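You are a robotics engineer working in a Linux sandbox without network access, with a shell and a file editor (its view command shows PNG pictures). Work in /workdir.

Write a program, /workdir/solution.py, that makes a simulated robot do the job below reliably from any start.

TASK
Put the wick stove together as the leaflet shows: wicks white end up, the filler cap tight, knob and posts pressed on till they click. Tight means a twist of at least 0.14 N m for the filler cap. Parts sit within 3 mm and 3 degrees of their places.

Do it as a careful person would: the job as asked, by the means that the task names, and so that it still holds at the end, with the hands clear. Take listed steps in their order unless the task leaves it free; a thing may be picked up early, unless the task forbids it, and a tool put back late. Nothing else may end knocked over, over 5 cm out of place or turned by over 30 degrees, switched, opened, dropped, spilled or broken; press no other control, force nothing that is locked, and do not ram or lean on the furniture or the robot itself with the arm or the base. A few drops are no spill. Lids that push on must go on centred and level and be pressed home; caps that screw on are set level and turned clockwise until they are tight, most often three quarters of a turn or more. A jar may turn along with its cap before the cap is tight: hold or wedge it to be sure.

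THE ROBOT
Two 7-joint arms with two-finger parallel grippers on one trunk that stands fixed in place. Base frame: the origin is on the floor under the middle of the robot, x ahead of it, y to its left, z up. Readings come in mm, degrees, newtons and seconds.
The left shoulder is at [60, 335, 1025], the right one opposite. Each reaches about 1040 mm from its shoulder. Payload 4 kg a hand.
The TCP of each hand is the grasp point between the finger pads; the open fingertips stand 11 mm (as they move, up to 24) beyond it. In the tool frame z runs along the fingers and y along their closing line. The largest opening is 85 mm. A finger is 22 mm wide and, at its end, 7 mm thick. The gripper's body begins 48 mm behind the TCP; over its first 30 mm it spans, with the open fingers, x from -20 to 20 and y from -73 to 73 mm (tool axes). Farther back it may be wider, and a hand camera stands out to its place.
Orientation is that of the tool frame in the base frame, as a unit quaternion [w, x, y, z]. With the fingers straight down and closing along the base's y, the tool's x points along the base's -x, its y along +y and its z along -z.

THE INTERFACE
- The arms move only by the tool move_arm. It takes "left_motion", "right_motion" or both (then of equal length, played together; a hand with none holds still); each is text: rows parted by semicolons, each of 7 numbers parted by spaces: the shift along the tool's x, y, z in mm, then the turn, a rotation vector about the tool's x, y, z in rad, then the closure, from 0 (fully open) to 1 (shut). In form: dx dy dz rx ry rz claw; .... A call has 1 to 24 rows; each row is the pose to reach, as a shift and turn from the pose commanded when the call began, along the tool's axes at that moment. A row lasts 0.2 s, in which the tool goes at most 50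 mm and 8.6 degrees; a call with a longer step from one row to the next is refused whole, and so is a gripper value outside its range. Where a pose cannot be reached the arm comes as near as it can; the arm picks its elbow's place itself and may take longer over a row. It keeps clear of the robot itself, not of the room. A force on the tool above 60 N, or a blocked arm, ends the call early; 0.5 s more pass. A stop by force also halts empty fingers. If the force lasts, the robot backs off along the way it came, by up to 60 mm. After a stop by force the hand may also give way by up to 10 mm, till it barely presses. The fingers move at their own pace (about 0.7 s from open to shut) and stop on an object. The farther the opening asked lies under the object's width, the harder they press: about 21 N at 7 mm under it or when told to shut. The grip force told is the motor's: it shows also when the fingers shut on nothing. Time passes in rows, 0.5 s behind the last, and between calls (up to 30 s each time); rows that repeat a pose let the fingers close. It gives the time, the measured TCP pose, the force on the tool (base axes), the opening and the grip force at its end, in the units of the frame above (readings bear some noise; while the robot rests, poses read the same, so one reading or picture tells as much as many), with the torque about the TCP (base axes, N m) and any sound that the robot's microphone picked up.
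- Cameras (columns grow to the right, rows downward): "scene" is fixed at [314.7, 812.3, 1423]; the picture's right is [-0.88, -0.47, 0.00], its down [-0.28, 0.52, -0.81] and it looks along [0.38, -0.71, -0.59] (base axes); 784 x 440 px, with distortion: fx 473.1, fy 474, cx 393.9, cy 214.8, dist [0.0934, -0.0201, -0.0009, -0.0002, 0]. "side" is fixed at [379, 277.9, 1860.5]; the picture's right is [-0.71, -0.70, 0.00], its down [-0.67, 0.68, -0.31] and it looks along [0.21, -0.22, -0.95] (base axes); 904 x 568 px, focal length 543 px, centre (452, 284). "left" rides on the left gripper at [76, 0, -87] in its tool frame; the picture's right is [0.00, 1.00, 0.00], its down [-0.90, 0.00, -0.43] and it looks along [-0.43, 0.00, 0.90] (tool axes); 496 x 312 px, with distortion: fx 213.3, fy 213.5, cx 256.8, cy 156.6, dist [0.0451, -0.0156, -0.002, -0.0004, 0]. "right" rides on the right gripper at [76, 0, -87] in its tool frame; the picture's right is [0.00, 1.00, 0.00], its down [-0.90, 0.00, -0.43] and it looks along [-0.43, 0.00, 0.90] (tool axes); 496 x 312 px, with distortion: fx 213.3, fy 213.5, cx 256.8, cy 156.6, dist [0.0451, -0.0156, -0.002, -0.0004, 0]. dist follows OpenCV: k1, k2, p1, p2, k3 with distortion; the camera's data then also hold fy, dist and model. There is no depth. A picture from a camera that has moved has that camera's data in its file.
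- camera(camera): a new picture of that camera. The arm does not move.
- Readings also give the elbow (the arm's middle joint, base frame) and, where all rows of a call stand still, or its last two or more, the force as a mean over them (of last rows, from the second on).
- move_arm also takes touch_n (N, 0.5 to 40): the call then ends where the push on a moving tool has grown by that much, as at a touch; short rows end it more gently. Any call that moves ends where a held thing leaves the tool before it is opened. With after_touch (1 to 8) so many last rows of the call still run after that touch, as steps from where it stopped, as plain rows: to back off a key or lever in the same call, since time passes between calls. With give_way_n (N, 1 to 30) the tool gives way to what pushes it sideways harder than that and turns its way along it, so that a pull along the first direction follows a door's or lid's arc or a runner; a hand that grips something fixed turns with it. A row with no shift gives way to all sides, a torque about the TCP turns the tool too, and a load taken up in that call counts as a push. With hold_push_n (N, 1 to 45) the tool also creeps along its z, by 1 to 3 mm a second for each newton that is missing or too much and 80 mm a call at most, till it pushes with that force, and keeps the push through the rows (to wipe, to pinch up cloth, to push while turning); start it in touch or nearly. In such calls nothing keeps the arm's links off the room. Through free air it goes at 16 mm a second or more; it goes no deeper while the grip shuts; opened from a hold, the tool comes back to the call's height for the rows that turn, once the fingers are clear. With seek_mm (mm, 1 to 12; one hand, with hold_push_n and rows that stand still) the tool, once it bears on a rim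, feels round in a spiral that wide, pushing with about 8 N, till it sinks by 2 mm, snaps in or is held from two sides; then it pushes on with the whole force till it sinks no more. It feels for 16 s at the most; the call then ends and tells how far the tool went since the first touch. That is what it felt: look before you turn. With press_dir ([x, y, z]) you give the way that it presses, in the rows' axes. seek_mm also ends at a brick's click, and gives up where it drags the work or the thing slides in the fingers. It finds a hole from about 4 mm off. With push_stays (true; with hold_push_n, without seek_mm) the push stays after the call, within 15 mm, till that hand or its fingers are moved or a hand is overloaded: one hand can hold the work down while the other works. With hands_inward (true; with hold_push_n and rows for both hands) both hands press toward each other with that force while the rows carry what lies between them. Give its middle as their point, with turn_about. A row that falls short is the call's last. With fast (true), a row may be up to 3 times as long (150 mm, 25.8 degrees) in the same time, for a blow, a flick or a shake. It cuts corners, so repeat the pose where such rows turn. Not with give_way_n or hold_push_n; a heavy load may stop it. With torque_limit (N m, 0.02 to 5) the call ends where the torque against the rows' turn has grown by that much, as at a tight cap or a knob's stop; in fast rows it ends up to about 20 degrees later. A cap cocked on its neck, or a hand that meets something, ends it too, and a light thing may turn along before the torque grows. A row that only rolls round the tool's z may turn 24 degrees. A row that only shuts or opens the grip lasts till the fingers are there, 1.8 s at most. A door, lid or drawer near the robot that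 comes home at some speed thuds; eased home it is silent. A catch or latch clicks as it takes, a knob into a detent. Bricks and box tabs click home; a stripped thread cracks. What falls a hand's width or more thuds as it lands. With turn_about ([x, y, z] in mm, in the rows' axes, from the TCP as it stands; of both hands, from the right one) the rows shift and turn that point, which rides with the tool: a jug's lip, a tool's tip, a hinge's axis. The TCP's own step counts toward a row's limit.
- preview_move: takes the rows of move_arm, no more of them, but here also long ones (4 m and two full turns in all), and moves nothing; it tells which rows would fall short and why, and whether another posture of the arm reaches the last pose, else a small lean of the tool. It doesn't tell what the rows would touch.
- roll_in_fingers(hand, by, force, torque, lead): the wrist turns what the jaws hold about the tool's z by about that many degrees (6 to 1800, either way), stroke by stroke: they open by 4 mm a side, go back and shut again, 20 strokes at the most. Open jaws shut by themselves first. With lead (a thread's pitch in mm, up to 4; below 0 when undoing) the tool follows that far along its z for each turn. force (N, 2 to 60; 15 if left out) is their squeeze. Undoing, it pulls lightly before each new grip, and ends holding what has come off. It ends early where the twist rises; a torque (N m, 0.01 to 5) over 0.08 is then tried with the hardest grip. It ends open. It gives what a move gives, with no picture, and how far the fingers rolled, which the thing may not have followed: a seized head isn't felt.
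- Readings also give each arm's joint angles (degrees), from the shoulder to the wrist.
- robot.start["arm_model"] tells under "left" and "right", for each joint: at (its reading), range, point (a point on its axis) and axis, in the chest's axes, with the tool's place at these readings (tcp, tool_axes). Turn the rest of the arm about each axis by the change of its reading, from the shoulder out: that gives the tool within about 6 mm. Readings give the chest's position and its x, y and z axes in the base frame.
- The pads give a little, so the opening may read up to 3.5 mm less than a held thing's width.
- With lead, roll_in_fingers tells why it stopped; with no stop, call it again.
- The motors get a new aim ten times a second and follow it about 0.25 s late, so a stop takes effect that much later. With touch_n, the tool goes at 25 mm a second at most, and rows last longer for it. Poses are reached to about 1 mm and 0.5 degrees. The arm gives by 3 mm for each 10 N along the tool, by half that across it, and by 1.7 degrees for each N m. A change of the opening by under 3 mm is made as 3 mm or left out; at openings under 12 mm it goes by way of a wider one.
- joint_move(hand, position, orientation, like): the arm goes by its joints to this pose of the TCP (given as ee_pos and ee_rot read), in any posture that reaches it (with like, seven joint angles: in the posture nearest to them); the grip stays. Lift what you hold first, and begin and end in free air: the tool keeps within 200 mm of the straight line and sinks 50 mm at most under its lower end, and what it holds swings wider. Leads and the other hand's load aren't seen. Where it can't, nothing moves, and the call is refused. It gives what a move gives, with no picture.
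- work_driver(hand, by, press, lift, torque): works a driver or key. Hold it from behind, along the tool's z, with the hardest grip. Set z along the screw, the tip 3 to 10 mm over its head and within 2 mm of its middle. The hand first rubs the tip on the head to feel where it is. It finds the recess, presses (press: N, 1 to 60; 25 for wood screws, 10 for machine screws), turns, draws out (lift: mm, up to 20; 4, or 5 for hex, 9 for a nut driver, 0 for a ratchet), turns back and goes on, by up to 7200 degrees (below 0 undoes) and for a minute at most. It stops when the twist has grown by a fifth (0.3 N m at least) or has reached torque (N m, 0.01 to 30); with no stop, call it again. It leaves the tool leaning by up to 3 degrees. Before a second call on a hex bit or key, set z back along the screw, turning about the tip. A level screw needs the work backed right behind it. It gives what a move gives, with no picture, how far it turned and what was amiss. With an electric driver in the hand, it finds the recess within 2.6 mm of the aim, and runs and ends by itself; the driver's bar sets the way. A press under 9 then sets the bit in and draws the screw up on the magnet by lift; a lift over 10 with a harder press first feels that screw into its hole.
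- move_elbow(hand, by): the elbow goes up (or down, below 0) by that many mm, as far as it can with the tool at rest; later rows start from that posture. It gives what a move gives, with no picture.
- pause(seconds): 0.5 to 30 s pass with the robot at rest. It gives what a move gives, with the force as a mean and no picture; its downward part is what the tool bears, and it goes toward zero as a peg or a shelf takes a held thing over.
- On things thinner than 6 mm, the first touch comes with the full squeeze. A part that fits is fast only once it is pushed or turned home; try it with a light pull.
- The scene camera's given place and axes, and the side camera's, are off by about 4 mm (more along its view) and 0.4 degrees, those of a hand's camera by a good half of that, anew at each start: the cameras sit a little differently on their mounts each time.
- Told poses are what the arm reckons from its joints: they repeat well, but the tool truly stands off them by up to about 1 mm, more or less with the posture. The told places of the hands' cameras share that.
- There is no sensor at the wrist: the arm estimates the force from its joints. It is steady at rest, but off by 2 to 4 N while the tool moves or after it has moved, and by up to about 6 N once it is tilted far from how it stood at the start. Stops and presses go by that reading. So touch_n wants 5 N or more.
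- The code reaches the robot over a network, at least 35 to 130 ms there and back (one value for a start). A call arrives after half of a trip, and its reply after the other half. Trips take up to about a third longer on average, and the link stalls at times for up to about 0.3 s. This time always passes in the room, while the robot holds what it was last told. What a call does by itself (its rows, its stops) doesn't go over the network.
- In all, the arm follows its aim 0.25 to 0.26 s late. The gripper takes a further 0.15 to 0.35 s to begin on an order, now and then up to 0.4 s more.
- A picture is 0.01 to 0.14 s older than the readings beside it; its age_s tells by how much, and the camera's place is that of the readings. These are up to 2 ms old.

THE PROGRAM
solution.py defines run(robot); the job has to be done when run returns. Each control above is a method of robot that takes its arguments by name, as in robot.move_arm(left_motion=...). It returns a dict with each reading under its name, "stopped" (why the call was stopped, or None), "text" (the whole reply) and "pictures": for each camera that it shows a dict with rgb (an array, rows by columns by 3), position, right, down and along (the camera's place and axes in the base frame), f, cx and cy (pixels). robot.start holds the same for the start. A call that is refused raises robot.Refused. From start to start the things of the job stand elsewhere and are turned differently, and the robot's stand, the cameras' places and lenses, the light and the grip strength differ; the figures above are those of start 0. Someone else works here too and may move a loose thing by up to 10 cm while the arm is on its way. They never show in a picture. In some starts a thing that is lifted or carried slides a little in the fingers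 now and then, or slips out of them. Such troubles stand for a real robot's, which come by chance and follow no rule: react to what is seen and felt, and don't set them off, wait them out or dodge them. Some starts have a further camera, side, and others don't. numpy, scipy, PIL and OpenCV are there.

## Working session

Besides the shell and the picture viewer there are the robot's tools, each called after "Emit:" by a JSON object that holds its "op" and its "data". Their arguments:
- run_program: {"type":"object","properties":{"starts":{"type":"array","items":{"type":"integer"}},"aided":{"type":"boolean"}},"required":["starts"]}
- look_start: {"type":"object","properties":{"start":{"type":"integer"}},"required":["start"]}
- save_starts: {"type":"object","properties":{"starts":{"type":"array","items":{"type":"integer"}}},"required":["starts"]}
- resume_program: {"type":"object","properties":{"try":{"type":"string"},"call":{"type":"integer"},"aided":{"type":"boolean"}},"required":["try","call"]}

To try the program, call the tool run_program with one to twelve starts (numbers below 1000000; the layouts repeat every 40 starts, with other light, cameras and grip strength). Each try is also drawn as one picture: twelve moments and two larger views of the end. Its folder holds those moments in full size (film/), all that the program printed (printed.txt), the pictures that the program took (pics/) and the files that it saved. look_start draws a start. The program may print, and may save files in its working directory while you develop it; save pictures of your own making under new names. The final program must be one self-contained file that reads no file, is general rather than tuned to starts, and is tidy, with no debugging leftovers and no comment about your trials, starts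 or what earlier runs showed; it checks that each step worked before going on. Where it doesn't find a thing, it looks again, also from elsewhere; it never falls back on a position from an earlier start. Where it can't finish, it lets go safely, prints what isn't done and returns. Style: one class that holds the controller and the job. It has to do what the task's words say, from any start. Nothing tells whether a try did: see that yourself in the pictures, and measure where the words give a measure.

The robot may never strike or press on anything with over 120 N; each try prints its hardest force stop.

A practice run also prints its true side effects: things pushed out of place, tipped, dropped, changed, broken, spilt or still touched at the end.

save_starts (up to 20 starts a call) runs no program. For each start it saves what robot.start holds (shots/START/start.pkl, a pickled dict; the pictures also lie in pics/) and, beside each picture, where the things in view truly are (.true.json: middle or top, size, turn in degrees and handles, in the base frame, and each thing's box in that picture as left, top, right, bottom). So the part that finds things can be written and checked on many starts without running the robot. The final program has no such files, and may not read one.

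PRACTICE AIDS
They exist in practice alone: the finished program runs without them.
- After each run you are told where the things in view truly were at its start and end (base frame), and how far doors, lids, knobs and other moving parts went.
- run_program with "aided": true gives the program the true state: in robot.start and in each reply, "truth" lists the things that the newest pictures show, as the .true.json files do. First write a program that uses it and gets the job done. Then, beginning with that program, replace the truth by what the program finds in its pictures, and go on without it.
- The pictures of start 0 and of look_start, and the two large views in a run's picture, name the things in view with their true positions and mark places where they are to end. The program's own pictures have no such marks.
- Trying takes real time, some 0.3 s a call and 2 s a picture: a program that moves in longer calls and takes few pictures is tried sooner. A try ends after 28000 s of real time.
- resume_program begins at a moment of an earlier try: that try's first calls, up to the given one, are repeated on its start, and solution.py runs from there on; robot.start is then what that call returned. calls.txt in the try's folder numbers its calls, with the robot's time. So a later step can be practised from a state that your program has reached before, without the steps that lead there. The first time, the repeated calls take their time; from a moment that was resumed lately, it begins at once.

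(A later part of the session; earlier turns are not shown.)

```bash
cd /workdir && cat src/g_job.py
```

```text
# ------------------------------------------------------------------ the job

class Trouble(Exception):
    """Something went otherwise than planned."""


class Missing(Trouble):
    """A part is not where it was thought to be."""


class StoveAssembly:
    """The controller of both arms, and the job that it does."""

    ATTEMPTS = 9
    FOUND = 0.18        # the least evidence for a thing in close views
    PRESENT = 0.12      # the least evidence for a thing where it is expected
    TOUCH = 7           # N
    CLICK = 26          # N
    TIGHT = 0.2         # N m
    TAPS = [(0, 0), (2, 0), (-2, 0), (0, 1.7), (0, -1.7), (4, 0), (-4, 0)]      # along and across the pads

    def __init__(self, robot):
        self.robot, self.reading = robot, robot.start
        chest = np.array(robot.start["chest position"])
        self.arms = [Record(name=name, side=side, shoulder=chest + [60, 335 * side, 0], parked=False, opening=OPEN,
                            load=None, mount=CAMERA, white=None) for name, side in zip(HANDS, (1, -1))]
        self.things, self.stove, self.bench, self.backdrop = [], None, None, None
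        self.steps = [Record(name=name, seat=seat, done=False) for name, seat in STEPS]
        self.outlooks, self.reference, self.stands = [], [], []

    # -------------------------------------------------------------- the steps

    def run(self):
        try:
            self.take_stock()
            for name in dict.fromkeys(step.name for step in self.steps):
                if MODELS[name].rod:
                    self.find_rods(name)
                while self.open_steps(name):
                    self.complete(name)
        except Exception as trouble:
            print(f"Stopped: {trouble}.")
        self.withdraw()
        left = [step.name for step in self.steps if not step.done]
        print("Not done: " + ", ".join(left) + "." if left else "The stove is put together.")

    def open_steps(self, name):
        return [step for step in self.steps if step.name == name and not step.done]

    def open_seats(self, name):
        return [self.stove.pose @ step.seat for step in self.open_steps(name)]

    def complete(self, name):
        """Work until one more part of a kind is seen to be fitted, finding it anew after each trouble."""
        for _ in range(self.ATTEMPTS):
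            part = min((thing for thing in self.loose() if thing.name == name),
                       key=lambda thing: (thing.setbacks > 2, thing.sure, norm(middle(thing) - middle(self.stove))))
            try:
                self.bring(part)
                return self.secure(part)
            except (Trouble, self.robot.Refused) as trouble:
                print(f"{part.name}: {trouble}.")
                self.empty_hands()
                part.setbacks += 1
                part.sure, part.lost = False, part.lost or isinstance(trouble, Missing) or part.setbacks % 3 == 0
        raise Trouble(f"the {name} could not be fitted")

    def bring(self, part):
        """Get a part onto a seat, laying it down in between if it can't be turned upright in one go."""
        if not part.sure:
            self.locate(part)
        if self.step_of(part):
            return
        plan = self.plan_fitting(part, self.others(part))
        if not plan:
            self.lay_aside(part)
            self.locate(part)
            plan = self.plan_fitting(part, self.others(part))
        if not plan:
            raise Trouble("there is no way to take it")
        self.pick(part, plan)
        self.insert(plan.arm, plan)
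        if part.shape.clicks:
            part.fast = self.press(plan.arm)
        self.release(plan.arm)
        self.confirm(part, plan.arm)
        if not (part.shape.clicks or part.shape.sinks):
            self.inspect(part)

    def secure(self, part):
        """Finish the step of a part that is on its seat."""
        step = self.step_of(part)
        if not step:
            raise Trouble("it doesn't sit on its seat")
        if part.name == "filler cap":
            self.tighten(part)
        elif part.shape.clicks and not part.fast:
            self.press_from_above(part)
        part.seated, part.views, step.done = True, [], True

    def step_of(self, part):
        """The open step on whose seat a part is."""
        for step in self.open_steps(part.name):
            if misfit(part.shape, part.pose, self.stove.pose @ step.seat) < 1:
                return step
        return None

    # -------------------------------------------------------------- what stands where

    def loose(self):
        return [thing for thing in self.things if thing.name in dict(STEPS) and not thing.seated]

    def others(self, part=None):
        return [thing for thing in self.things if thing is not part and not thing.lost]

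    def region(self, centre, reach, height=0):
        """The corners of a space to search: on the table round a centre, and up to a height over the board."""
        x, y, level = self.stove.pose[:3, 3]
        low, high = np.clip([centre[:2] - reach, centre[:2] + reach], (x - 255, y - 650), (x + 205, y + 475))
        return np.r_[low, level - BOARD_THICKNESS], np.r_[high, level + height]

    def everywhere(self, height=0):
        return self.region(middle(self.stove), np.inf, height)

    def take_stock(self):
        """Find the stove, the two blocks with their wicks and posts, and the other parts."""
        self.place_stove(self.find_stove())
        shape, rough = self.stove.shape, self.stove.pose[:3, 3]
        for arm, (x, y) in product(self.arms, [(-70, 400), (100, 340), (100, 120), (-70, 110)]):
            self.outlooks.append(self.outlook([arm], rough[None] + [x, arm.side * y, 0], 410, 10))
        views = self.survey()
        self.place_stove(search(shape, views, rough - [40, 40, 24], rough + [40, 40, 24], [])[0])
        edges = apply(self.stove.pose, shape.edges[:, :3])
        close = [self.look_from(*self.outlook([arm], edges, 270, 25)) for arm in self.arms[::-1]]
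        self.place_stove(fitted(shape, self.stove.pose, views + close, [3, 3, 3, 0.01, 0.01, 2]))
        if evidence(shape, self.stove.pose, close) < self.FOUND:
            raise Trouble("the stove isn't where it seemed to be")
        for name in ("wick rack", "post rack", "heat shield", "pan support", "outer chimney", "inner chimney",
                     "flame spreader", "filler cap", "knob"):
            shape = MODELS[name]
            region = self.region(middle(self.stove) - [45, 0, 0], (155, 375)) if shape.level else self.everywhere()
            self.things.append(make_thing(name, search(shape, views, *region, self.things)[0]))

    def find_rods(self, name):
        """Look closely at the block of wicks or posts, and keep views of the bench from before any of them is taken."""
        rack = next(thing for thing in self.things if thing.name == f"{name} rack")
        for _ in range(self.ATTEMPTS):
            try:
                self.locate(rack)
                break
            except Missing:
                rack.lost = True
        else:
            raise Trouble(f"the {name}s are nowhere to be seen")
        rods = [make_thing(name, rack.pose @ shift(*stand)) for stand in STANDS[name]]
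        for rod in rods:
            rod.sure, rod.views = True, rack.views
        self.things = [thing for thing in self.things if thing is not rack] + [make_thing(f"{name} block", rack.pose)] + rods
        self.stands = [make_thing(name, rod.pose) for rod in rods]
        self.reference = self.survey()

    def find_stove(self):
        """A rough pose of the stove from the first pictures or, failing that, from new ones."""
        pictures = self.robot.start["pictures"]
        for arm in self.arms:
            self.rest(arm)
        for x in (450, 600, None):
            views = [make_view(pictures[name], camera_pose(pictures[name]), tool, OPEN) for name, tool in
                     [("scene", None)] + [(hand, camera_pose(pictures[hand]) @ inv(CAMERA)) for hand in HANDS]]
            for view in views:
                view.white = board_colour([view])
            pose, score = search(MODELS["stove"], views, [400, -350, 690], [950, 350, 790], [])
            if score > 0.15:
                return pose
            if x:
                for arm in self.arms:
                    self.rest(arm, shift(x, 200 * arm.side, 1100) @ turn(y=-20) @ turn(z=180) @ DOWN)
                pictures = {name: self.robot.camera(camera=name)["pictures"][name] for name in ("scene", *HANDS)}
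                for arm in self.arms:
                    self.rest(arm)
        raise Trouble("the stove is nowhere to be seen")

    def place_stove(self, pose):
        board = shift(*pose[:3, 3])
        self.stove, self.backdrop = make_thing("stove", pose), make_thing("backdrop", board)
        self.bench = make_thing("bench", board)
        self.things = [self.stove, self.bench]

    def locate(self, part):
        """Find a part from close by. A lost one is first looked for in the holes near it, then all round."""
        shape, seats, wide = part.shape, self.open_seats(part.name), []
        if shape.rod and self.find_in_holes(part, seats):
            return
        if part.lost or shape.rod:
            wide = self.survey()
            self.update_others(part, wide)
            regions = [self.region(middle(part), 130, top(self.stove) - self.stove.pose[2, 3])]
            regions += [self.everywhere(20)] * bool(part.decoys)
            part.pose, _ = max((search(shape, wide, *region, self.others(part), seats, part.decoys)
                                for region in regions), key=lambda pair: pair[1])
            part.lost = False
        part.views = self.look_closely([part])
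        height = max(0, bottom(part) - self.stove.pose[2, 3]) + 15 * bool(wide)
        region = self.region(middle(part), 30 if shape.rod else 60, height)
        pose, score = search(shape, part.views + wide * shape.rod, *region, self.others(part), seats, guess=part.pose)
        self.require(part, score, self.FOUND, "it isn't where it seemed to be")
        part.pose, part.sure = shift(z=max(0, -clearance(shape, pose, [self.bench]))) @ pose, True

    @staticmethod
    def require(part, score, least, complaint):
        """Give a place up if too little speaks for the part there; the more often it was missed, the less will do."""
        if score < least * max(0.92 ** len(part.decoys), 0.7):
            part.decoys.append(middle(part))
            raise Missing(complaint)

    def find_in_holes(self, rod, seats):
        """Whether a lost rod stands in one of the empty holes near where it was last."""
        holes = [make_thing(rod.name, pose) for pose in seats] + self.stands
        holes = [hole for hole in holes if norm((middle(hole) - middle(rod))[:2]) < 45
                 and clearance(rod.shape, hole.pose, [thing for thing in self.others(rod) if thing.name == rod.name]) > 0]
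        if not holes:
            return False
        views, known = self.look_closely(holes), self.others(rod)
        pose, score = max((try_hole(rod.shape, hole.pose, views, known) for hole in holes), key=lambda pair: pair[1])
        if score > self.FOUND:
            rod.pose, rod.views, rod.sure, rod.lost = pose, views, True, False
        return rod.sure

    def update_others(self, part, views):
        """Follow the loose parts that somebody has moved."""
        for thing in self.loose():
            if thing is not part and not thing.shape.rod:
                known = self.others(thing)
                pose, score = search(thing.shape, views, *self.region(middle(thing), 110), known)
                if score > 1.5 * evidence(thing.shape, thing.pose, views, 0, known):
                    thing.pose, thing.sure = pose, False

    # -------------------------------------------------------------- looking

    def outlook(self, arms, target, distance, *wishes):
        for extra in (0, 60, 140):
            found = plan_look(arms, target, distance + extra, self.others() + [self.backdrop], *wishes)
            if found:
                return found
        raise Trouble("it is out of the hands' sight")

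    def survey(self):
        """Views of the whole bench, always from the same places. The first ones also calibrate the cameras."""
        shots = []
        for arm, tool in self.outlooks:
            self.travel(arm, tool, OPEN)
            shots.append(self.shoot(arm))
        for arm in self.arms:
            if arm.white is None:
                own = [shot for shot in shots if shot.arm is arm]
                arm.mount = calibrate([shot.picture for shot in own], own[0].opening)
                arm.white = board_colour([self.develop(shot) for shot in own])
        views = [self.develop(shot) for shot in shots]
        for view in views:
            view.trust = np.where(shows_table(view, self.bench), 1, 0.4).astype(np.float16)
        for view, old in zip(views, self.reference):
            view.before = old, self.stove.pose[2, 3] + 28
        return views

    def look_closely(self, things):
        """Views of some things from new sides: two, or four if a small thing's ends must be told apart."""
        points = np.concatenate([apply(thing.pose, thing.shape.spots) for thing in things])
        axis, count = (things[0].pose[:3, 2], 4) if things[0].shape.mouth else (None, 2)
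        views = things[0].views[-1:]
        for _ in range(count):
            place = self.outlook(self.arms, points, 175 + 0.4 * np.ptp(points, axis=0).max(), 30, views, axis)
            views.append(self.look_from(*place))
        return views[-count:]

    def look_from(self, arm, tool):
        self.travel(arm, tool, OPEN)
        return self.look(arm)

    def look(self, arm):
        return self.develop(self.shoot(arm))

    def shoot(self, arm):
        picture = self.robot.camera(camera=arm.name)["pictures"][arm.name]
        tool = camera_pose(picture) @ inv(CAMERA)
        tool[:3, 3] = self.tool(arm)[:3, 3]
        return Record(arm=arm, picture=picture, tool=tool, opening=self.width(arm))

    @staticmethod
    def develop(shot):
        view = make_view(shot.picture, shot.tool @ shot.arm.mount, shot.tool, shot.opening)
        view.white = shot.arm.white
        return view

    def register(self, view):
        """The small motion that takes the stove as it is known to the stove as one view shows it."""
        guides = [self.stove] + [thing for thing in self.things if thing.seated]
        return fit(guides, [view], [1.2, 1.2, 0.4, 0.1, 0.1, 0.3], blockers=self.others())

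    def sight(self, arm, view):
        """See how the load sits in the fingers, which let it slide and swivel; one held by its wall droops, too."""
        tool, load = self.tool(arm), arm.load
        shape, known, wall = load.part.shape, self.others(load.part), bool(load.grip.y)
        pads = tool @ shift(z=fingertip(load.grip.width) - load.grip.depth)
        pivot = shift(*pads[:3, 3]) @ swing(tool[:3, 2], -UP) @ shift(*-tool[:3, 3]) @ tool
< truncated lines 307-325 >
...n @ part.pose, [view], [1, 1, 1, 1, 1, 0.5], blockers=known)
        part.pose, part.views = inv(motion) @ pose, [view]
        if not part.fast and presence(part.shape, pose, [view], known) < self.PRESENT:
            raise Missing("it can't be seen on its seat")

    def inspect(self, part):
        """Look at a part on its seat from two more sides, which show if it sits askew or beside its hole."""
        shape, views, known = part.shape, self.look_closely([part]), self.others(part)
        if shape.rod:
            if try_hole(shape, part.pose, views, known)[1] < self.FOUND:
                raise Missing("it isn't in its hole")
            return
        region = self.region(middle(part), 20, bottom(part) - self.stove.pose[2, 3] + 15)
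        pose, _ = search(shape, views, *region, known, [part.pose])
        if min(misfit(shape, pose, place) for place in [part.pose] + self.open_seats(part.name)) > 1:
            raise Trouble("it sits askew")

    # -------------------------------------------------------------- handling parts

    def plan(self, part, target, known, drops=(0,)):
        return (plan_transfer(self.arms, part, target, known + [self.backdrop], drops)
                or plan_transfer(self.arms, part, target, known, drops))

    def plan_fitting(self, part, known):
        """The plan for the first open seat that is easy to get to, or else the best one."""
        plans = []
        for seat in self.open_seats(part.name):
            plans += filter(None, [self.plan(part, seat, known, part.shape.drops)])
            if plans and plans[-1].cost < 3.5:
                break
        return min(plans, key=lambda plan: plan.cost, default=None)

    def pick(self, part, plan):
        """Take a last look at a part from just behind the grasp, then take it."""
        arm, shape, known = plan.arm, part.shape, self.others(part)
        self.travel(arm, plan.pose @ plan.grasp @ shift(z=-HOVER), plan.opening)
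        view = self.look(arm)
        sigma = [1.5, 1.5, 0.5, 1, 1, 1] if abs(plan.pose[2, 2]) > 0.995 else [1.5, 1.5, 1.5, 2, 2, 2]
        part.pose = fitted(shape, plan.pose, [view] + part.views, sigma, blockers=known)
        self.require(part, presence(shape, part.pose, [view], known), self.PRESENT, "it is no longer in its place")
        grasp = part.pose @ plan.grasp
        self.go(arm, grasp @ shift(z=-HOVER + 10))
        if self.go(arm, grasp, 4, self.TOUCH) and norm((self.tool(arm) - grasp)[:3, 3]) > 2.5:
            self.go(arm, grasp @ shift(z=-HOVER))
            raise Missing("the fingers met something on their way")
        if shape.rod and abs(part.pose[2, 2]) < 0.3:      # it lies, and is pinched best from the ground up
            self.go(arm, shift(z=-4) @ grasp, 1, self.TOUCH)
            self.go(arm, shift(z=0.5) @ self.tool(arm))
        x, _, z = (inv(self.tool(arm)) @ grasp)[:3, 3]
        self.set_fingers(arm, 0)
        if not self.holds(arm, plan.grip):
            self.set_fingers(arm, max(plan.opening, self.width(arm) + 6))
            self.go(arm, grasp @ shift(z=-HOVER))
            raise Missing("the fingers missed it")
        arm.load = Record(part=part, grip=plan.grip, hold=shift(x, 0, z) @ inv(plan.grasp), home=self.tool(arm))

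    def holds(self, arm, grip):
        return self.width(arm) > 1 and abs(self.width(arm) - grip.width) < 3.5

    @staticmethod
    def carrying(arm, pose, height=0):
        """The tool pose that has the load at a height over a pose."""
        return shift(z=height) @ pose @ inv(arm.load.hold)

    def insert(self, arm, plan):
        """Line the load up over its seat by sight and lower it by feel, trying a little aside if it meets the rim."""
        part, shape = arm.load.part, arm.load.part.shape
        over = shift(z=shape.rise) @ plan.goal
        self.travel(arm, self.carrying(arm, over))
        for _ in range(2):
            if shape.rod:
                self.go(arm, self.carrying(arm, plan_showing(arm, over, self.others(part))), 10)
            view = self.look(arm)
            self.sight(arm, view)
            ray = part.pose[:3, 3] - view.eye
            self.go(arm, self.carrying(arm, over), 10)
            self.go(arm, self.carrying(arm, plan.goal, shape.entry + 7), 4, self.TOUCH)
            view = self.look(arm)
            if plan.grip.y:
                self.sight(arm, view)
            goal = self.register(view) @ plan.goal
            across = self.tool(arm)[:3, 1]
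            for x, y in self.TAPS:
                aim = shift(*x * np.cross(across, UP) + y * across) @ goal
                self.go(arm, self.carrying(arm, aim, shape.entry + 4), 5, self.TOUCH)
                self.go(arm, self.carrying(arm, aim, plan.drop or -8), 1.3, self.TOUCH)
                height = (part.pose - goal)[2, 3]
                if height < plan.drop + (8 if shape.rod else 3):
                    part.pose = plan.goal
                    return
                if shape.rod and -12 < height - shape.entry < 18 and abs(height - shape.entry) > 2.5:
                    arm.load.hold = inv(self.tool(arm)) @ shift(*ray * (shape.entry - height) / ray[2]) @ part.pose
                self.go(arm, shift(z=4) @ self.tool(arm))
            self.go(arm, self.carrying(arm, over), 10)
        raise Trouble("it doesn't go onto its seat")

    def press(self, arm):
        """Push straight down from a light touch; tells whether that gave a click."""
        pose = arm.load and arm.load.part.pose
        self.go(arm, shift(z=-21) @ self.tool(arm), 1, self.CLICK)
        if arm.load:
            arm.load.part.pose = pose
        return "snap" in self.reading["text"]

    def release(self, arm):
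        """Take the push off the load, let go of it and draw back."""
        load, arm.load = arm.load, None
        push = self.reading[f"{arm.name}_contact_force"][2]
        if push > 5:
            self.call(arm, inv(self.tool(arm)) @ shift(z=[0.7 * (push - 3)] * 2) @ self.tool(arm))
        self.set_fingers(arm, load.grip.release)
        self.go(arm, self.tool(arm) @ shift(z=-HOVER), 10)

    def lay_aside(self, part):
        """Set a part down on a free spot of the board, turned so that it can be taken to its seat from there."""
        shape, known = part.shape, self.others(part)
        spots = self.stove.pose[:3, 3] + grid(span(-185, 60, 20), span(-390, 390, 20), [0])
        gaps = separation(known[:1] + known[2:], spots + 15 * UP, shape.radius + 70)
        spot = spots[np.argmax(gaps - norm(spots - [520, 0, spots[0, 2]], axis=1) / 20)]
        options = []
        for rotation in [np.eye(4)] + list(turn(z=np.arange(0, 360, 45)) @ turn(y=90)):
            points = apply(rotation, shape.points - shape.middle)
            pose = shift(*spot - points[:, 2].min() * UP) @ rotation @ shift(*-shape.middle)
            first = self.plan(part, pose, known)
            second = first and self.plan_fitting(make_thing(part.name, pose), known)
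            if second:
                options.append((first.cost + second.cost, first))
        if not options:
            raise Trouble("there is no way to take it")
        plan = min(options, key=lambda option: option[0])[1]
        self.pick(part, plan)
        self.set_down(plan.arm, self.carrying(plan.arm, plan.goal))

    def set_down(self, arm, tool):
        self.travel(arm, shift(z=15) @ tool)
        self.go(arm, shift(z=-4) @ tool, 1.3, self.TOUCH)
        self.release(arm)

    def upright_tool(self, part, height, opening, stroke=0):
        """The arm and upright tool pose that suit best to work on a part, with the fingertips at a height on it."""
        centre = shift(*apply(part.pose, height * UP[None])[0])
        tools = centre @ turn(z=np.arange(0, 360, 5)) @ DOWN @ shift(z=-fingertip(opening))
        swept = tools[:, None] @ turn(z=span(0, stroke, 30))
        gaps = room(swept, opening + 10, self.others(part)).min(1)
        costs = [effort(arm, swept, HOVER).max(1) + crowding(gaps) - gaps / 10 + 0.3 * arm.parked for arm in self.arms]
        which, index = np.unravel_index(np.argmin(costs), np.shape(costs))
        if np.isinf(costs[which][index]):
            raise Trouble("it is out of reach")
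        return self.arms[which], tools[index]

    def press_from_above(self, part):
        """Press a part home with the fingertips on its shoulder."""
        pin = 6 * part.shape.rod
        arm, tool = self.upright_tool(part, part.shape.clicks + 3, pin)
        self.travel(arm, shift(z=HOVER) @ tool, pin and 24)
        self.go(arm, tool, 4, self.TOUCH)
        self.set_fingers(arm, 0)
        self.go(arm, shift(z=-9) @ tool, 1.3, self.TOUCH)
        part.fast = self.press(arm)
        self.go(arm, shift(z=8) @ tool)
        self.set_fingers(arm, pin and 24)
        self.go(arm, shift(z=HOVER) @ tool)
        if not part.fast:
            raise Trouble("it doesn't click")

    def tighten(self, cap):
        """Screw the cap down in short strokes, which keep the fingers off the burner, till it twice stands the twist."""
        seat = self.stove.pose @ shift(*NECK, 90)
        cap.pose = seat
        arm, tool = self.upright_tool(cap, -2, 30, 65)
        self.travel(arm, shift(z=HOVER) @ tool, 42)
        tool = self.register(self.look(arm)) @ tool
        self.go(arm, shift(z=HOVER - 10) @ tool)
        if self.go(arm, tool, 4, self.TOUCH):
            raise Trouble("the fingers met something on their way")
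        stops = 0
        for _ in range(32):
            self.reading = self.robot.roll_in_fingers(hand=arm.name, by=60, force=20, torque=self.TIGHT, lead=2)
            stops = stops + 1 if self.reading["stopped"] else 0
            self.set_fingers(arm, 39)
            self.go(arm, tool)
            if stops == 3:
                break
        self.go(arm, shift(z=HOVER) @ tool)
        if stops < 3:
            raise Trouble("it doesn't come tight")
        cap.pose = shift(z=-6) @ seat
        self.confirm(cap, arm)

    def empty_hands(self):
        """Set back whatever a hand still holds or, failing that, lower it onto what is under it."""
        for arm in self.arms:
            with suppress(Trouble):
                if arm.load:
                    self.set_down(arm, arm.load.home)
            with suppress(Trouble):
                if arm.load:
                    drop = bottom(arm.load.part) - bottom(self.stove) + BOARD_THICKNESS
                    self.go(arm, shift(z=-drop) @ self.tool(arm), 4, self.TOUCH)
            if arm.load:
                self.release(arm)

    def withdraw(self):
        try:
            self.empty_hands()
            for arm in self.arms:
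                self.park(arm)
        except (Trouble, self.robot.Refused) as trouble:
            print(f"A hand is not clear: {trouble}.")

    # -------------------------------------------------------------- moving

    def tool(self, arm):
        pose = shift(*self.reading[f"{arm.name}_ee_pos"])
        pose[:3, :3] = Rotation.from_quat(np.roll(self.reading[f"{arm.name}_ee_rot"], -1)).as_matrix()
        return pose

    def width(self, arm):
        return self.reading[f"{arm.name}_grip_width"]

    def call(self, arm, steps, **options):
        """One call of move_arm, with steps from where the tool is. Notices when the load is gone."""
        rows = np.c_[steps[:, :3, 3], np.radians(rotation_vector(steps)), np.full(len(steps), 1 - arm.opening / OPEN)]
        text = "; ".join(" ".join(f"{value:.4f}" for value in row) for row in rows)
        self.reading = self.robot.move_arm(**{f"{arm.name}_motion": text}, **options)
        arm.parked, stopped = False, self.reading["stopped"] or ""
        if arm.load:
            arm.load.part.pose = self.tool(arm) @ arm.load.hold
            if "left the tool" in stopped or not self.holds(arm, arm.load.grip):
                arm.load.part.lost, arm.load = True, None
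                raise Missing("it slipped out of the fingers")
        return stopped

    def follow(self, arm, tools, touch=None):
        """Pass through tool poses and come to rest. Tells whether a touch of that many N ended the move."""
        for first in range(0, len(tools), 23):
            part = tools[first:first + 23]
            stopped = self.call(arm, inv(self.tool(arm)) @ np.r_[part, part[-1:]], **({"touch_n": touch} if touch else {}))
            if touch and "as much as was asked" in stopped:
                return True
            if stopped or norm((self.tool(arm) - part[-1])[:3, 3]) > 12 + (touch or 0) / 2:
                raise Trouble("the arm didn't get there")
        return False

    def go(self, arm, goal, step=35, touch=None):
        return self.follow(arm, interpolate(arm, [self.tool(arm), goal], step), touch)

    def set_fingers(self, arm, opening):
        arm.opening = opening
        self.call(arm, np.array([np.eye(4)] * 2))

    def travel(self, arm, goal, opening=None):
        """Rise, cross over everything, and come down with care. Loose parts may have been moved to anywhere."""
        for other in self.arms:
            if other is not arm:
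                self.park(other)
        load = arm.load
        opening = self.width(arm) if opening is None else opening
        known = self.others(load and load.part)
        floor = max([top(thing) for thing in self.loose() if not (thing.shape.rod or thing.lost)]
                    + [self.stove.pose[2, 3] + thing.shape.height * thing.lost for thing in self.things])
        points = apply(load.hold, load.part.shape.points) if load else np.zeros((0, 3))
        for caution in ((floor, MARGIN if load and load.part.shape.rod else 30), (0, MARGIN)):
            route = plan_route(arm, self.tool(arm), goal, max(opening, self.width(arm)), points, known, *caution)
            if strain(arm.shoulder, route[1:]).max() < np.inf:
                break
        if route[0, 2, 3] > self.tool(arm)[2, 3] + 1:
            self.go(arm, route[0], 20 if load else 35)
        arm.opening = arm.opening if load else opening
        self.follow(arm, interpolate(arm, [self.tool(arm), *route[1:]], 35))
        if route[-1, 2, 3] > goal[2, 3] + 1 and self.go(arm, goal, 20, 10):
            raise Trouble("the hand met something on its way")

    @staticmethod
    def resting_pose(arm):
        return shift(380, 480 * arm.side, 1080) @ turn(z=180) @ DOWN

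    def park(self, arm):
        if not arm.parked:
            self.travel(arm, self.resting_pose(arm), OPEN)
            self.rest(arm)

    def rest(self, arm, tool=None):
        """Go by the joints, through free air, to a posture with the elbow up and the wrist unwound."""
        arm.parked, tool = tool is None, self.resting_pose(arm) if tool is None else tool
        orientation = np.roll(Rotation.from_matrix(tool[:3, :3]).as_quat(), 1)
        self.reading = self.robot.joint_move(hand=arm.name, position=tool[:3, 3].tolist(), orientation=orientation.tolist(),
                                             like=[0, 10, 0, 90, 0, 80, 0])


def run(robot):
    StoveAssembly(robot).run()
```

```bash
cd /workdir && sed -n 296,330p src/g_job.py && cat src/e_search.py
```

```text
    def register(self, view):
        """The small motion that takes the stove as it is known to the stove as one view shows it."""
        guides = [self.stove] + [thing for thing in self.things if thing.seated]
        return fit(guides, [view], [1.2, 1.2, 0.4, 0.1, 0.1, 0.3], blockers=self.others())

    def sight(self, arm, view):
        """See how the load sits in the fingers, which let it slide and swivel; one held by its wall droops, too."""
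        tool, load = self.tool(arm), arm.load
        shape, known, wall = load.part.shape, self.others(load.part), bool(load.grip.y)
        pads = tool @ shift(z=fingertip(load.grip.width) - load.grip.depth)
        pivot = shift(*pads[:3, 3]) @ swing(tool[:3, 2], -UP) @ shift(*-tool[:3, 3]) @ tool
        blind = shape.rod and angle(view.eye - load.part.pose[:3, 3], UP) < 7
        sigma = [0.3, 0.2, 0.1, 0.2, 0.15, 0.4] if blind else [0.6, 0.2, 0.9, 0.4 + 0.8 * wall, 2, 0.4]
        slide, droop, swivel = grid(span(0, 16, 4), span(-9 * wall, 9 * wall, 1.5), span(-6 * wall, 6 * wall, 2)).T
        poses = shift(z=-slide) @ pivot @ turn(droop, swivel) @ inv(pivot) @ tool @ load.hold
        odds = np.maximum(1 - slide / (10 if shape.rod else 34), 0.68) - abs(droop) / 100 - abs(swivel) / 200
        best = np.argsort(-evidence(shape, poses, [view], 2, known, 2) * odds)[:6]
        poses = np.array([fitted(shape, pose, [view], sigma, reaches=(6, 4, 3, 2, 1.5, 1.5), blockers=known, pivot=pivot)
                          for pose in poses[best]])
        scores = evidence(shape, poses, [view], 0, known)
        if shape.radius > 45 and not shape.rod and scores.max() < 0.15:
            raise Trouble("it has turned in the fingers")
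        load.part.pose = poses[np.argmax(scores * odds[best])]
        load.hold = inv(tool) @ load.part.pose

    def confirm(self, part, arm):
        """See where a part that was just let go has come to rest."""
        view, known = self.look(arm), self.others(part)
        motion = self.register(view)
        pose = fitted(part.shape, motion @ part.pose, [view], [1, 1, 1, 1, 1, 0.5], blockers=known)
        part.pose, part.views = inv(motion) @ pose, [view]
        if not part.fast and presence(part.shape, pose, [view], known) < self.PRESENT:
            raise Missing("it can't be seen on its seat")

    def inspect(self, part):


# ------------------------------------------------------------------ finding things

def board_colour(views):
    """The colour of the largest bright surface in the views; if it is burnt out, its hue is taken from its shade."""
    pixels = np.concatenate([view.image[view.free] for view in views]) + 1
    low, high = np.percentile(pixels[:, 2], [76, 92])
    white = np.median(pixels[(pixels[:, 2] >= low) & (pixels[:, 2] <= high)], axis=0)
    shade = pixels[(pixels.max(1) < 240) & (pixels[:, 2] > 0.7 * white[2]) & (np.ptp(np.log(pixels / white), axis=1) < 0.2)]
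    if white.max() > 245 and len(shade) > 100:
        white = np.median(shade / shade[:, 2:], axis=0) * white[2]
    return white


def shows_table(view, bench):
    """The pixels that have the table behind them rather than the room."""
    table = bench.shape.solids[-1]
    low, high = apply(bench.pose, np.array([table.low, table.high]))
    rows, columns = np.indices(view.free.shape)
    rays = np.dstack([columns, rows, 1 + 0 * rows]) @ (view.pose[:3, :3] @ inv(view.lens)).T
    spots = view.eye + rays * (view.eye[2] - high[2]) / np.maximum(-rays[..., 2:], 1e-3)
    return ((spots > low) & (spots < high))[..., :2].all(2)


def colour_map(view, colour):
    """How well each pixel matches a colour, from 0 to 1."""
    if colour not in view.maps:
        r, g, b = np.log((cv2.GaussianBlur(view.image, (0, 0), 0.7) + 8) / (view.white + 8)).transpose(2, 0, 1)
        misses = [sum(((value - value.clip(*limits)) / scale) ** 2 for value, limits, scale
                      in zip((r - g, b - g, (r + g + b) / 3), ranges, (0.06, 0.06, 0.15)))
                  for ranges in COLOURS[colour]]
        view.maps[colour] = (view.trust * np.exp(-np.min(misses, axis=0))).astype(np.float16)
    return view.maps[colour]


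def change_map(view):
    """How much each pixel differs from an earlier picture from the same place, from 0 to 1."""
    if "change" not in view.maps:
        old, level = view.before
        step = np.outer(view.eye - old.eye, UP) / (level - view.eye[2])
        warp = old.lens @ old.pose[:3, :3].T @ (np.eye(3) + step) @ view.pose[:3, :3] @ inv(view.lens)
        then = cv2.warpPerspective(old.tone, warp, view.free.shape[::-1], flags=cv2.INTER_CUBIC | cv2.WARP_INVERSE_MAP)
        now, then = (cv2.GaussianBlur(tone, (0, 0), 0.8) for tone in (view.tone, then))
        noise = np.median(norm(now - then - cv2.blur(now - then, (15, 15)), axis=2)[view.free])
        broad = cv2.medianBlur((128 + 2 * (now - then)).clip(0, 255).astype(np.uint8), 19) / np.float32(2) - 64
        slope = norm(np.hypot(*np.gradient(then, axis=(0, 1))), axis=2)
        change = np.maximum(norm(now - then - broad, axis=2) - 1.5 * noise - 0.4 * slope, 0)
        view.maps["change"] = change / (change + 2 * noise + 2)
    return view.maps["change"]


def sheen_map(view):
    """How much bluer each pixel is than its surroundings, from 0 to 1: steel that lies flat mirrors the ceiling."""
    if "sheen" not in view.maps:
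        blue = (128 + 2 * cv2.GaussianBlur(view.tone[..., 2] - view.tone[..., 0], (0, 0), 0.7)).clip(0, 255)
        excess = np.maximum(blue - cv2.medianBlur(blue.astype(np.uint8), 23) - 6, 0)
        view.maps["sheen"] = excess / (excess + 25)
    return view.maps["sheen"]


def cue_map(shape, view):
    """What gives a thing away: its main colour or, for a thin shiny rod, that it wasn't there before."""
    if shape.rod:
        return change_map(view) if view.before else None
    return colour_map(view, shape.colour)


def fresh_cue_map(shape, view, known):
    """The cue, played down where a known thing of the same colour accounts for it."""
    weight = np.ones(view.free.shape, np.float32)
    for thing in known:
        if thing.shape.colour == shape.colour and not (shape.rod or thing.shape.rod or thing.shape.level):
            pixels = project(view, apply(thing.pose, thing.shape.points)).clip(-5000, 5000)
            cv2.fillConvexPoly(weight, cv2.convexHull(pixels.astype(np.int32)), 0.5)
    return weight * cue_map(shape, view)


def edge_map(view, spread):
    """How clearly there is an edge near each pixel, from 0 to 1, for eight directions of its normal."""
    if spread not in view.maps:
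        dx, dy = (ndimage.gaussian_filter(view.tone, (0.8, 0.8, 0), order) for order in ((0, 1, 0), (1, 0, 0)))
        slopes = [norm(dx * x + dy * y, axis=2) for x, y in zip(*np.float32(polar(1, np.arange(0, 180, 22.5))))]
        grain = cv2.GaussianBlur(np.min(slopes, axis=0), (0, 0), 4)
        layers = []
        for k, slope in enumerate(slopes):
            contrast = np.maximum(slope - slopes[k - 4] - 1.6 * grain, 0)
            layer = contrast / (contrast + 1.5 + cv2.GaussianBlur(slope, (0, 0), 4))
            wide = cv2.dilate(layer, np.ones((2 * spread + 1,) * 2, np.uint8))
            layers.append((layer + cv2.GaussianBlur(wide, (0, 0), 0.4 + spread / 2) * 2) / 3)
        view.maps[spread] = np.dstack(layers).astype(np.float16)
    return view.maps[spread]


def coverage(points, views, maps, blockers=()):
    """The mean of one map per view over the places where the views show some points."""
    total, count = 0, 0
    for view, values in zip(views, maps):
        if values is not None:
            index = pixel_index(view, project(view, points))
            shown = unblocked(points, view.free[index], view.eye, blockers)
            total, count = total + (values[index] * shown).sum(-1, float), count + shown.sum(-1)
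    return total / (count + 0.4 * points.shape[-2])


def evidence(shape, poses, views, spread=0, blockers=(), stride=1):
    """How well the pictures bear out a model at each pose: its edges, weighed by its cue."""
    found, expected = 0, 0
    for view in views:
        edges = outline(shape, poses, view, blockers, stride)
        layer = np.round(np.arctan2(edges.normals[..., 1], edges.normals[..., 0]) / np.pi * 8).astype(int) % 8
        found += (edge_map(view, spread)[(*pixel_index(view, edges.pixels), layer)] * edges.lengths).sum(-1)
        expected += (edges.lengths.sum(-1) + 0.5 * edges.exposed + 0.5 * edges.whole / len(views)) / 2
    if shape.rod:
        steel = apply(poses, line((0, 0, 0), (0, 0, shape.solids[0].high), 3)[:, :3])
        found *= 1 + coverage(steel, views, [sheen_map(view) for view in views], blockers) * (1 - poses[..., 2, 2] ** 2)
    maps = [cue_map(shape, view) for view in views]
    if all(values is None for values in maps):
        return found / expected
    cue = coverage(apply(poses, shape.spots[::stride]), views, maps, blockers)
    return found / expected * (2 * cue if shape.rod else 0.25 + 0.9 * cue)


def presence(shape, pose, views, known):
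    """How well close views bear out a thing at one pose. A wick in a hole differs from the hole by its white end."""
    score = evidence(shape, pose, views, 0, known)
    if shape.solids[-1].colour == "cotton":
        end = apply(pose, grid([-2, 0, 2], [-2, 0, 2], [shape.height]))
        score *= 0.6 + 1.6 * coverage(end, views, [colour_map(view, "cotton") for view in views], known)
    return score


def try_hole(shape, hole, views, known):
    """The pose of a rod that would stand in a hole, and how well close views bear it out."""
    pose = fitted(shape, hole, views, [1, 1, 0.5, 1.5, 1.5, 0.1], blockers=known)
    return pose, presence(shape, pose, views, known)


def proposals(shape, views, low, high, turns, known):
    """For each orientation, the poses at which most of the model's main colour stands out in the views.

    Its middle lies between low and high in x and y, its lowest point between them in z.
    """
    cell = shape.cell
    pad = int(shape.radius / cell) + 2
    count = np.ceil((high - low) / cell).astype(int) + 1
    lowest = apply(turns, shape.points - shape.middle)[..., 2].min(1)
    steps = np.round((apply(turns, shape.spots - shape.middle) - lowest[:, None, None] * UP) / cell).astype(int) + [pad, pad, 0]
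    size = count + [2 * pad, 2 * pad, steps[..., 2].max()]
    views = [view for view in views if view.before or not shape.rod]
    maps, volume = [fresh_cue_map(shape, view, known) for view in views], np.zeros(np.roll(size, 1), np.float32)
    for z, layer in enumerate(volume):
        cells = low + cell * (grid(np.arange(size[0]), np.arange(size[1]), [z]) - [pad, pad, 0]).reshape(*size[:2], 3)
        layer[:] = coverage(cells[:, :, None], views, maps)
        around, busy = ndimage.gaussian_filter(layer, 3), layer > 0.1
        layer[busy] *= separation(known, cells[busy], 1) > 0
        layer -= 0.7 * around
    poses = []
    for rotation, offsets, foot in zip(turns, steps, lowest):
        match = sum(volume[z:z + count[2], x:x + count[0], y:y + count[1]] for x, y, z in offsets)
        best = match.max(0)
        x, y = np.nonzero(best == ndimage.maximum_filter(best, 5))
        top = np.argsort(-best[x, y])[:2 + 600 // len(turns)]
        places = low + cell * np.c_[x[top], y[top], match[:, x[top], y[top]].argmax(0)] - foot * UP
        poses.append(shift(*places.T) @ rotation @ shift(*-shape.middle))
    return np.concatenate(poses)


def distinct(shape, poses, scores, count):
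    """The best poses that differ from one another, not all in one place."""
    marks = apply(poses, shape.middle + np.array([[0, 0, 0], [0, 0, 20], [20 * bool(shape.spin), 0, 0]]))
    scores, chosen = scores.copy(), []
    while len(chosen) < count and scores.max() > 0:
        chosen.append(scores.argmax())
        gaps = norm(marks - marks[chosen[-1]], axis=2)
        scores *= np.where(gaps.max(1) < 9, 0, np.where(gaps[:, 0] < 40, 0.94, 1))
    return poses[chosen]


def clearance(shape, poses, known):
    """The gap between a thing and the nearest known one; below 0 where they overlap."""
    return separation(known, apply(poses, np.concatenate([shape.edges[::2, :3], shape.spots])), 12).min(-1)


def footing(shape, poses, known):
    """1 where a thing stands or lies on something; less where it leans, floats, sinks in or is off the table."""
    lean = shape.radius * np.radians((angle(poses[..., :3, 2], UP) + 45) % 90 - 45)
    upright = 1 / (1 + (lean / 75) ** 2)
    if not known:
        return upright
    gap = clearance(shape, poses, known)
    off = separation(known, apply(poses, shape.middle[None]) - 300 * UP, 1)[..., 0] > 0
    return upright * (0.5 + 0.5 / (1 + (gap / np.where(gap > 0, 8, 6)) ** 2)) * np.where(off, 0.5, 1)


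def steadiness(shape, pose, known):
    """1 where a thing has its middle over what it touches; less where it would topple."""
    points = apply(pose, np.concatenate([shape.edges[:, :3], shape.points]))
    gaps = separation(known, points, 20)
    contacts = (points - apply(pose, shape.middle[None]))[gaps < gaps.min() + 2.5, :2]
    overhang = max(0, (contacts @ np.array(polar(1, np.arange(0, 360, 15)))).min(0).max())
    return 0.7 + 0.3 / (1 + (5 * overhang / shape.radius) ** 2)


def climb(shape, poses, views, known):
    """Better each pose by trying others around it, in ever smaller steps."""
    random = np.random.default_rng(0)
    lean = min(14, np.degrees(1.5 * shape.cell / shape.radius))
    size = np.array([shape.cell] * 3 + [lean * (not shape.level)] * 2 + [lean])
    for scale, spread in ((1, 2), (0.8, 2), (0.6, 1), (0.4, 1), (0.3, 1)):
        steps = (random.normal(size=(50, 6)) * size * scale * (np.arange(50) > 0)[:, None]).T
        tries = poses[:, None] @ shift(*shape.middle) @ shift(*steps[:3]) @ turn(*steps[3:]) @ shift(*-shape.middle)
        scores = [evidence(shape, some, views, spread, stride=2) * footing(shape, some, known)
                  for some in np.split(tries, range(4, len(tries), 4))]
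        poses = tries[np.arange(len(poses)), np.concatenate(scores).argmax(1)]
    return poses


def laid_down(shape, pose, known):
    """The nearest pose in which a thing stands or lies flat on what is under it."""
    axis = pose[:3, 2]
    flat = np.sign(axis[2]) * UP if abs(axis[2]) > 0.7 else axis * [1, 1, 0]
    centre = shift(*apply(pose, shape.middle[None])[0])
    pose = centre @ swing(axis, flat) @ inv(centre) @ pose
    heights = shift(z=np.arange(9, -9, -0.5)) @ pose
    return heights[np.argmax(clearance(shape, heights, known) < 0.25)]


def settle(shape, pose, views, known, flat):
    """Fit a rough pose to the pictures, flat on its support or at any lean, and find its turn about its axis."""
    sigma = [5, 5, 0.1 if known else 5, 0.01, 0.01, 8] if flat else [5, 5, 5, 10, 10, 10]
    if flat and known:
        pose = laid_down(shape, pose, known)
    pose = fitted(shape, pose, views, sigma, blockers=known)
    if shape.spin:
        turned = pose @ turn(z=np.arange(0, shape.spin, 2))
        pose = fitted(shape, turned[evidence(shape, turned, views, 1).argmax()], views, sigma, blockers=known)
    return right_way_round(shape, pose, views, known) if shape.rod else pose


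def right_way_round(shape, pose, views, known):
    """Slide a rod along its axis, either end first, to where its ends match the pictures best."""
    ends = np.array([np.eye(4), shape.flip])
    poses = (pose @ shift(z=np.arange(-24, 25))[:, None] @ ends).reshape(-1, 4, 4)
    scores = evidence(shape, poses, views, 0, known) * footing(shape, poses, known) * (1 + 0.2 * poses[:, 2, 2])
    blueness = [view.tone[..., 2] - view.tone[..., 0] for view in views]
    body, top = (coverage(apply(poses, skin(solid, 2.5, inset=True)), views, blueness, known) for solid in shape.solids)
    if shape.solids[1].colour == "cotton":
        scores *= 1 + np.tanh((body - top) / 20) * (1 - poses[:, 2, 2] ** 2)
    return poses[scores.argmax()]


def wrong_way_round(shape, pose, views, known):
    """Whether a thing is likely the other way up.

    A knob or cap is, if the end that should be hollow looks plain or the other one hollow.
    Other things whose ends differ hardly ever stand on their heads.
    """
    if not shape.mouth:
        return pose[2, 2] < -0.9 and not (shape.reversible or shape.rod)
    vote = 0
    for view, (z, outward) in product(views, ((0, -1), (shape.height, 1))):
        face = apply(pose, skin(tube(shape.mouth, z, z), 1.5))
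        facing = outward * pose[:3, 2] @ unit(view.eye - face.mean(0))
        index = pixel_index(view, project(view, face))
        if facing > 0.25 and unblocked(face, view.free[index], view.eye, known).all():
            dark, bright = np.percentile(view.image[index].max(1) + 10, [8, 75])
            vote += outward * facing * (0.78 - dark / bright)
    return vote > 0


def search(shape, views, low, high, known, sockets=(), decoys=(), guess=None):
    """The pose of a thing that the views bear out best, and how well they do.

    It rests on something in the region from low to high, or sits in one of the sockets.
    Decoys are places where it has been looked for in vain.
    """
    def likelihood(poses):
        misses = sum(norm(apply(poses, shape.middle[None])[..., 0, :] - decoy, axis=-1) < 25 for decoy in decoys)
        return footing(shape, poses, known) * 0.7 ** misses

    axes = directions(15)
    axes = axes[axes[:, 2] > -0.1] if shape.reversible else axes
    turns = turn(z=np.arange(0, shape.spin, shape.spin / 36)) if shape.level else swing(UP, axes)
    poses = proposals(shape, views, np.array(low, float), np.array(high, float), turns, known)
    scores = [evidence(shape, some, views, 2, stride=2) * likelihood(some) for some in np.array_split(poses, 8)]
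    poses = distinct(shape, poses, np.concatenate(scores) + 1e-6, 16)
    poses = climb(shape, poses, views, known)
    poses = distinct(shape, poses, evidence(shape, poses, views, 1) * likelihood(poses) + 1e-6, 6)
    if not (shape.level or shape.reversible or shape.rod):
        poses = np.concatenate([poses, poses[:2] @ shape.flip])
    if guess is not None:
        poses = np.concatenate([poses, [guess]])
    if shape.mouth:
        centre = shift(*apply(poses[0], shape.middle[None])[0])
        poses = np.concatenate([poses, centre @ swing(UP, directions(30)) @ shift(*-shape.middle)])
    found = []
    for pose, flat in product(poses, [True] if shape.level else [True, False]):
        pose = settle(shape, pose, views, known, flat)
        doubt = (1 if flat else 0.95 * steadiness(shape, pose, known)) * (0.7 if wrong_way_round(shape, pose, views, known) else 1)
        found.append((pose, doubt * evidence(shape, pose, views, 0, known) * likelihood(pose)))
    for pose in sockets:
        pose = fitted(shape, pose, views, [1.5, 1.5, 2, 1, 1, 1], blockers=known)
        found.append((pose, 1.05 * evidence(shape, pose, views, 0, known)))
    return max(found, key=lambda pair: pair[1])
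```

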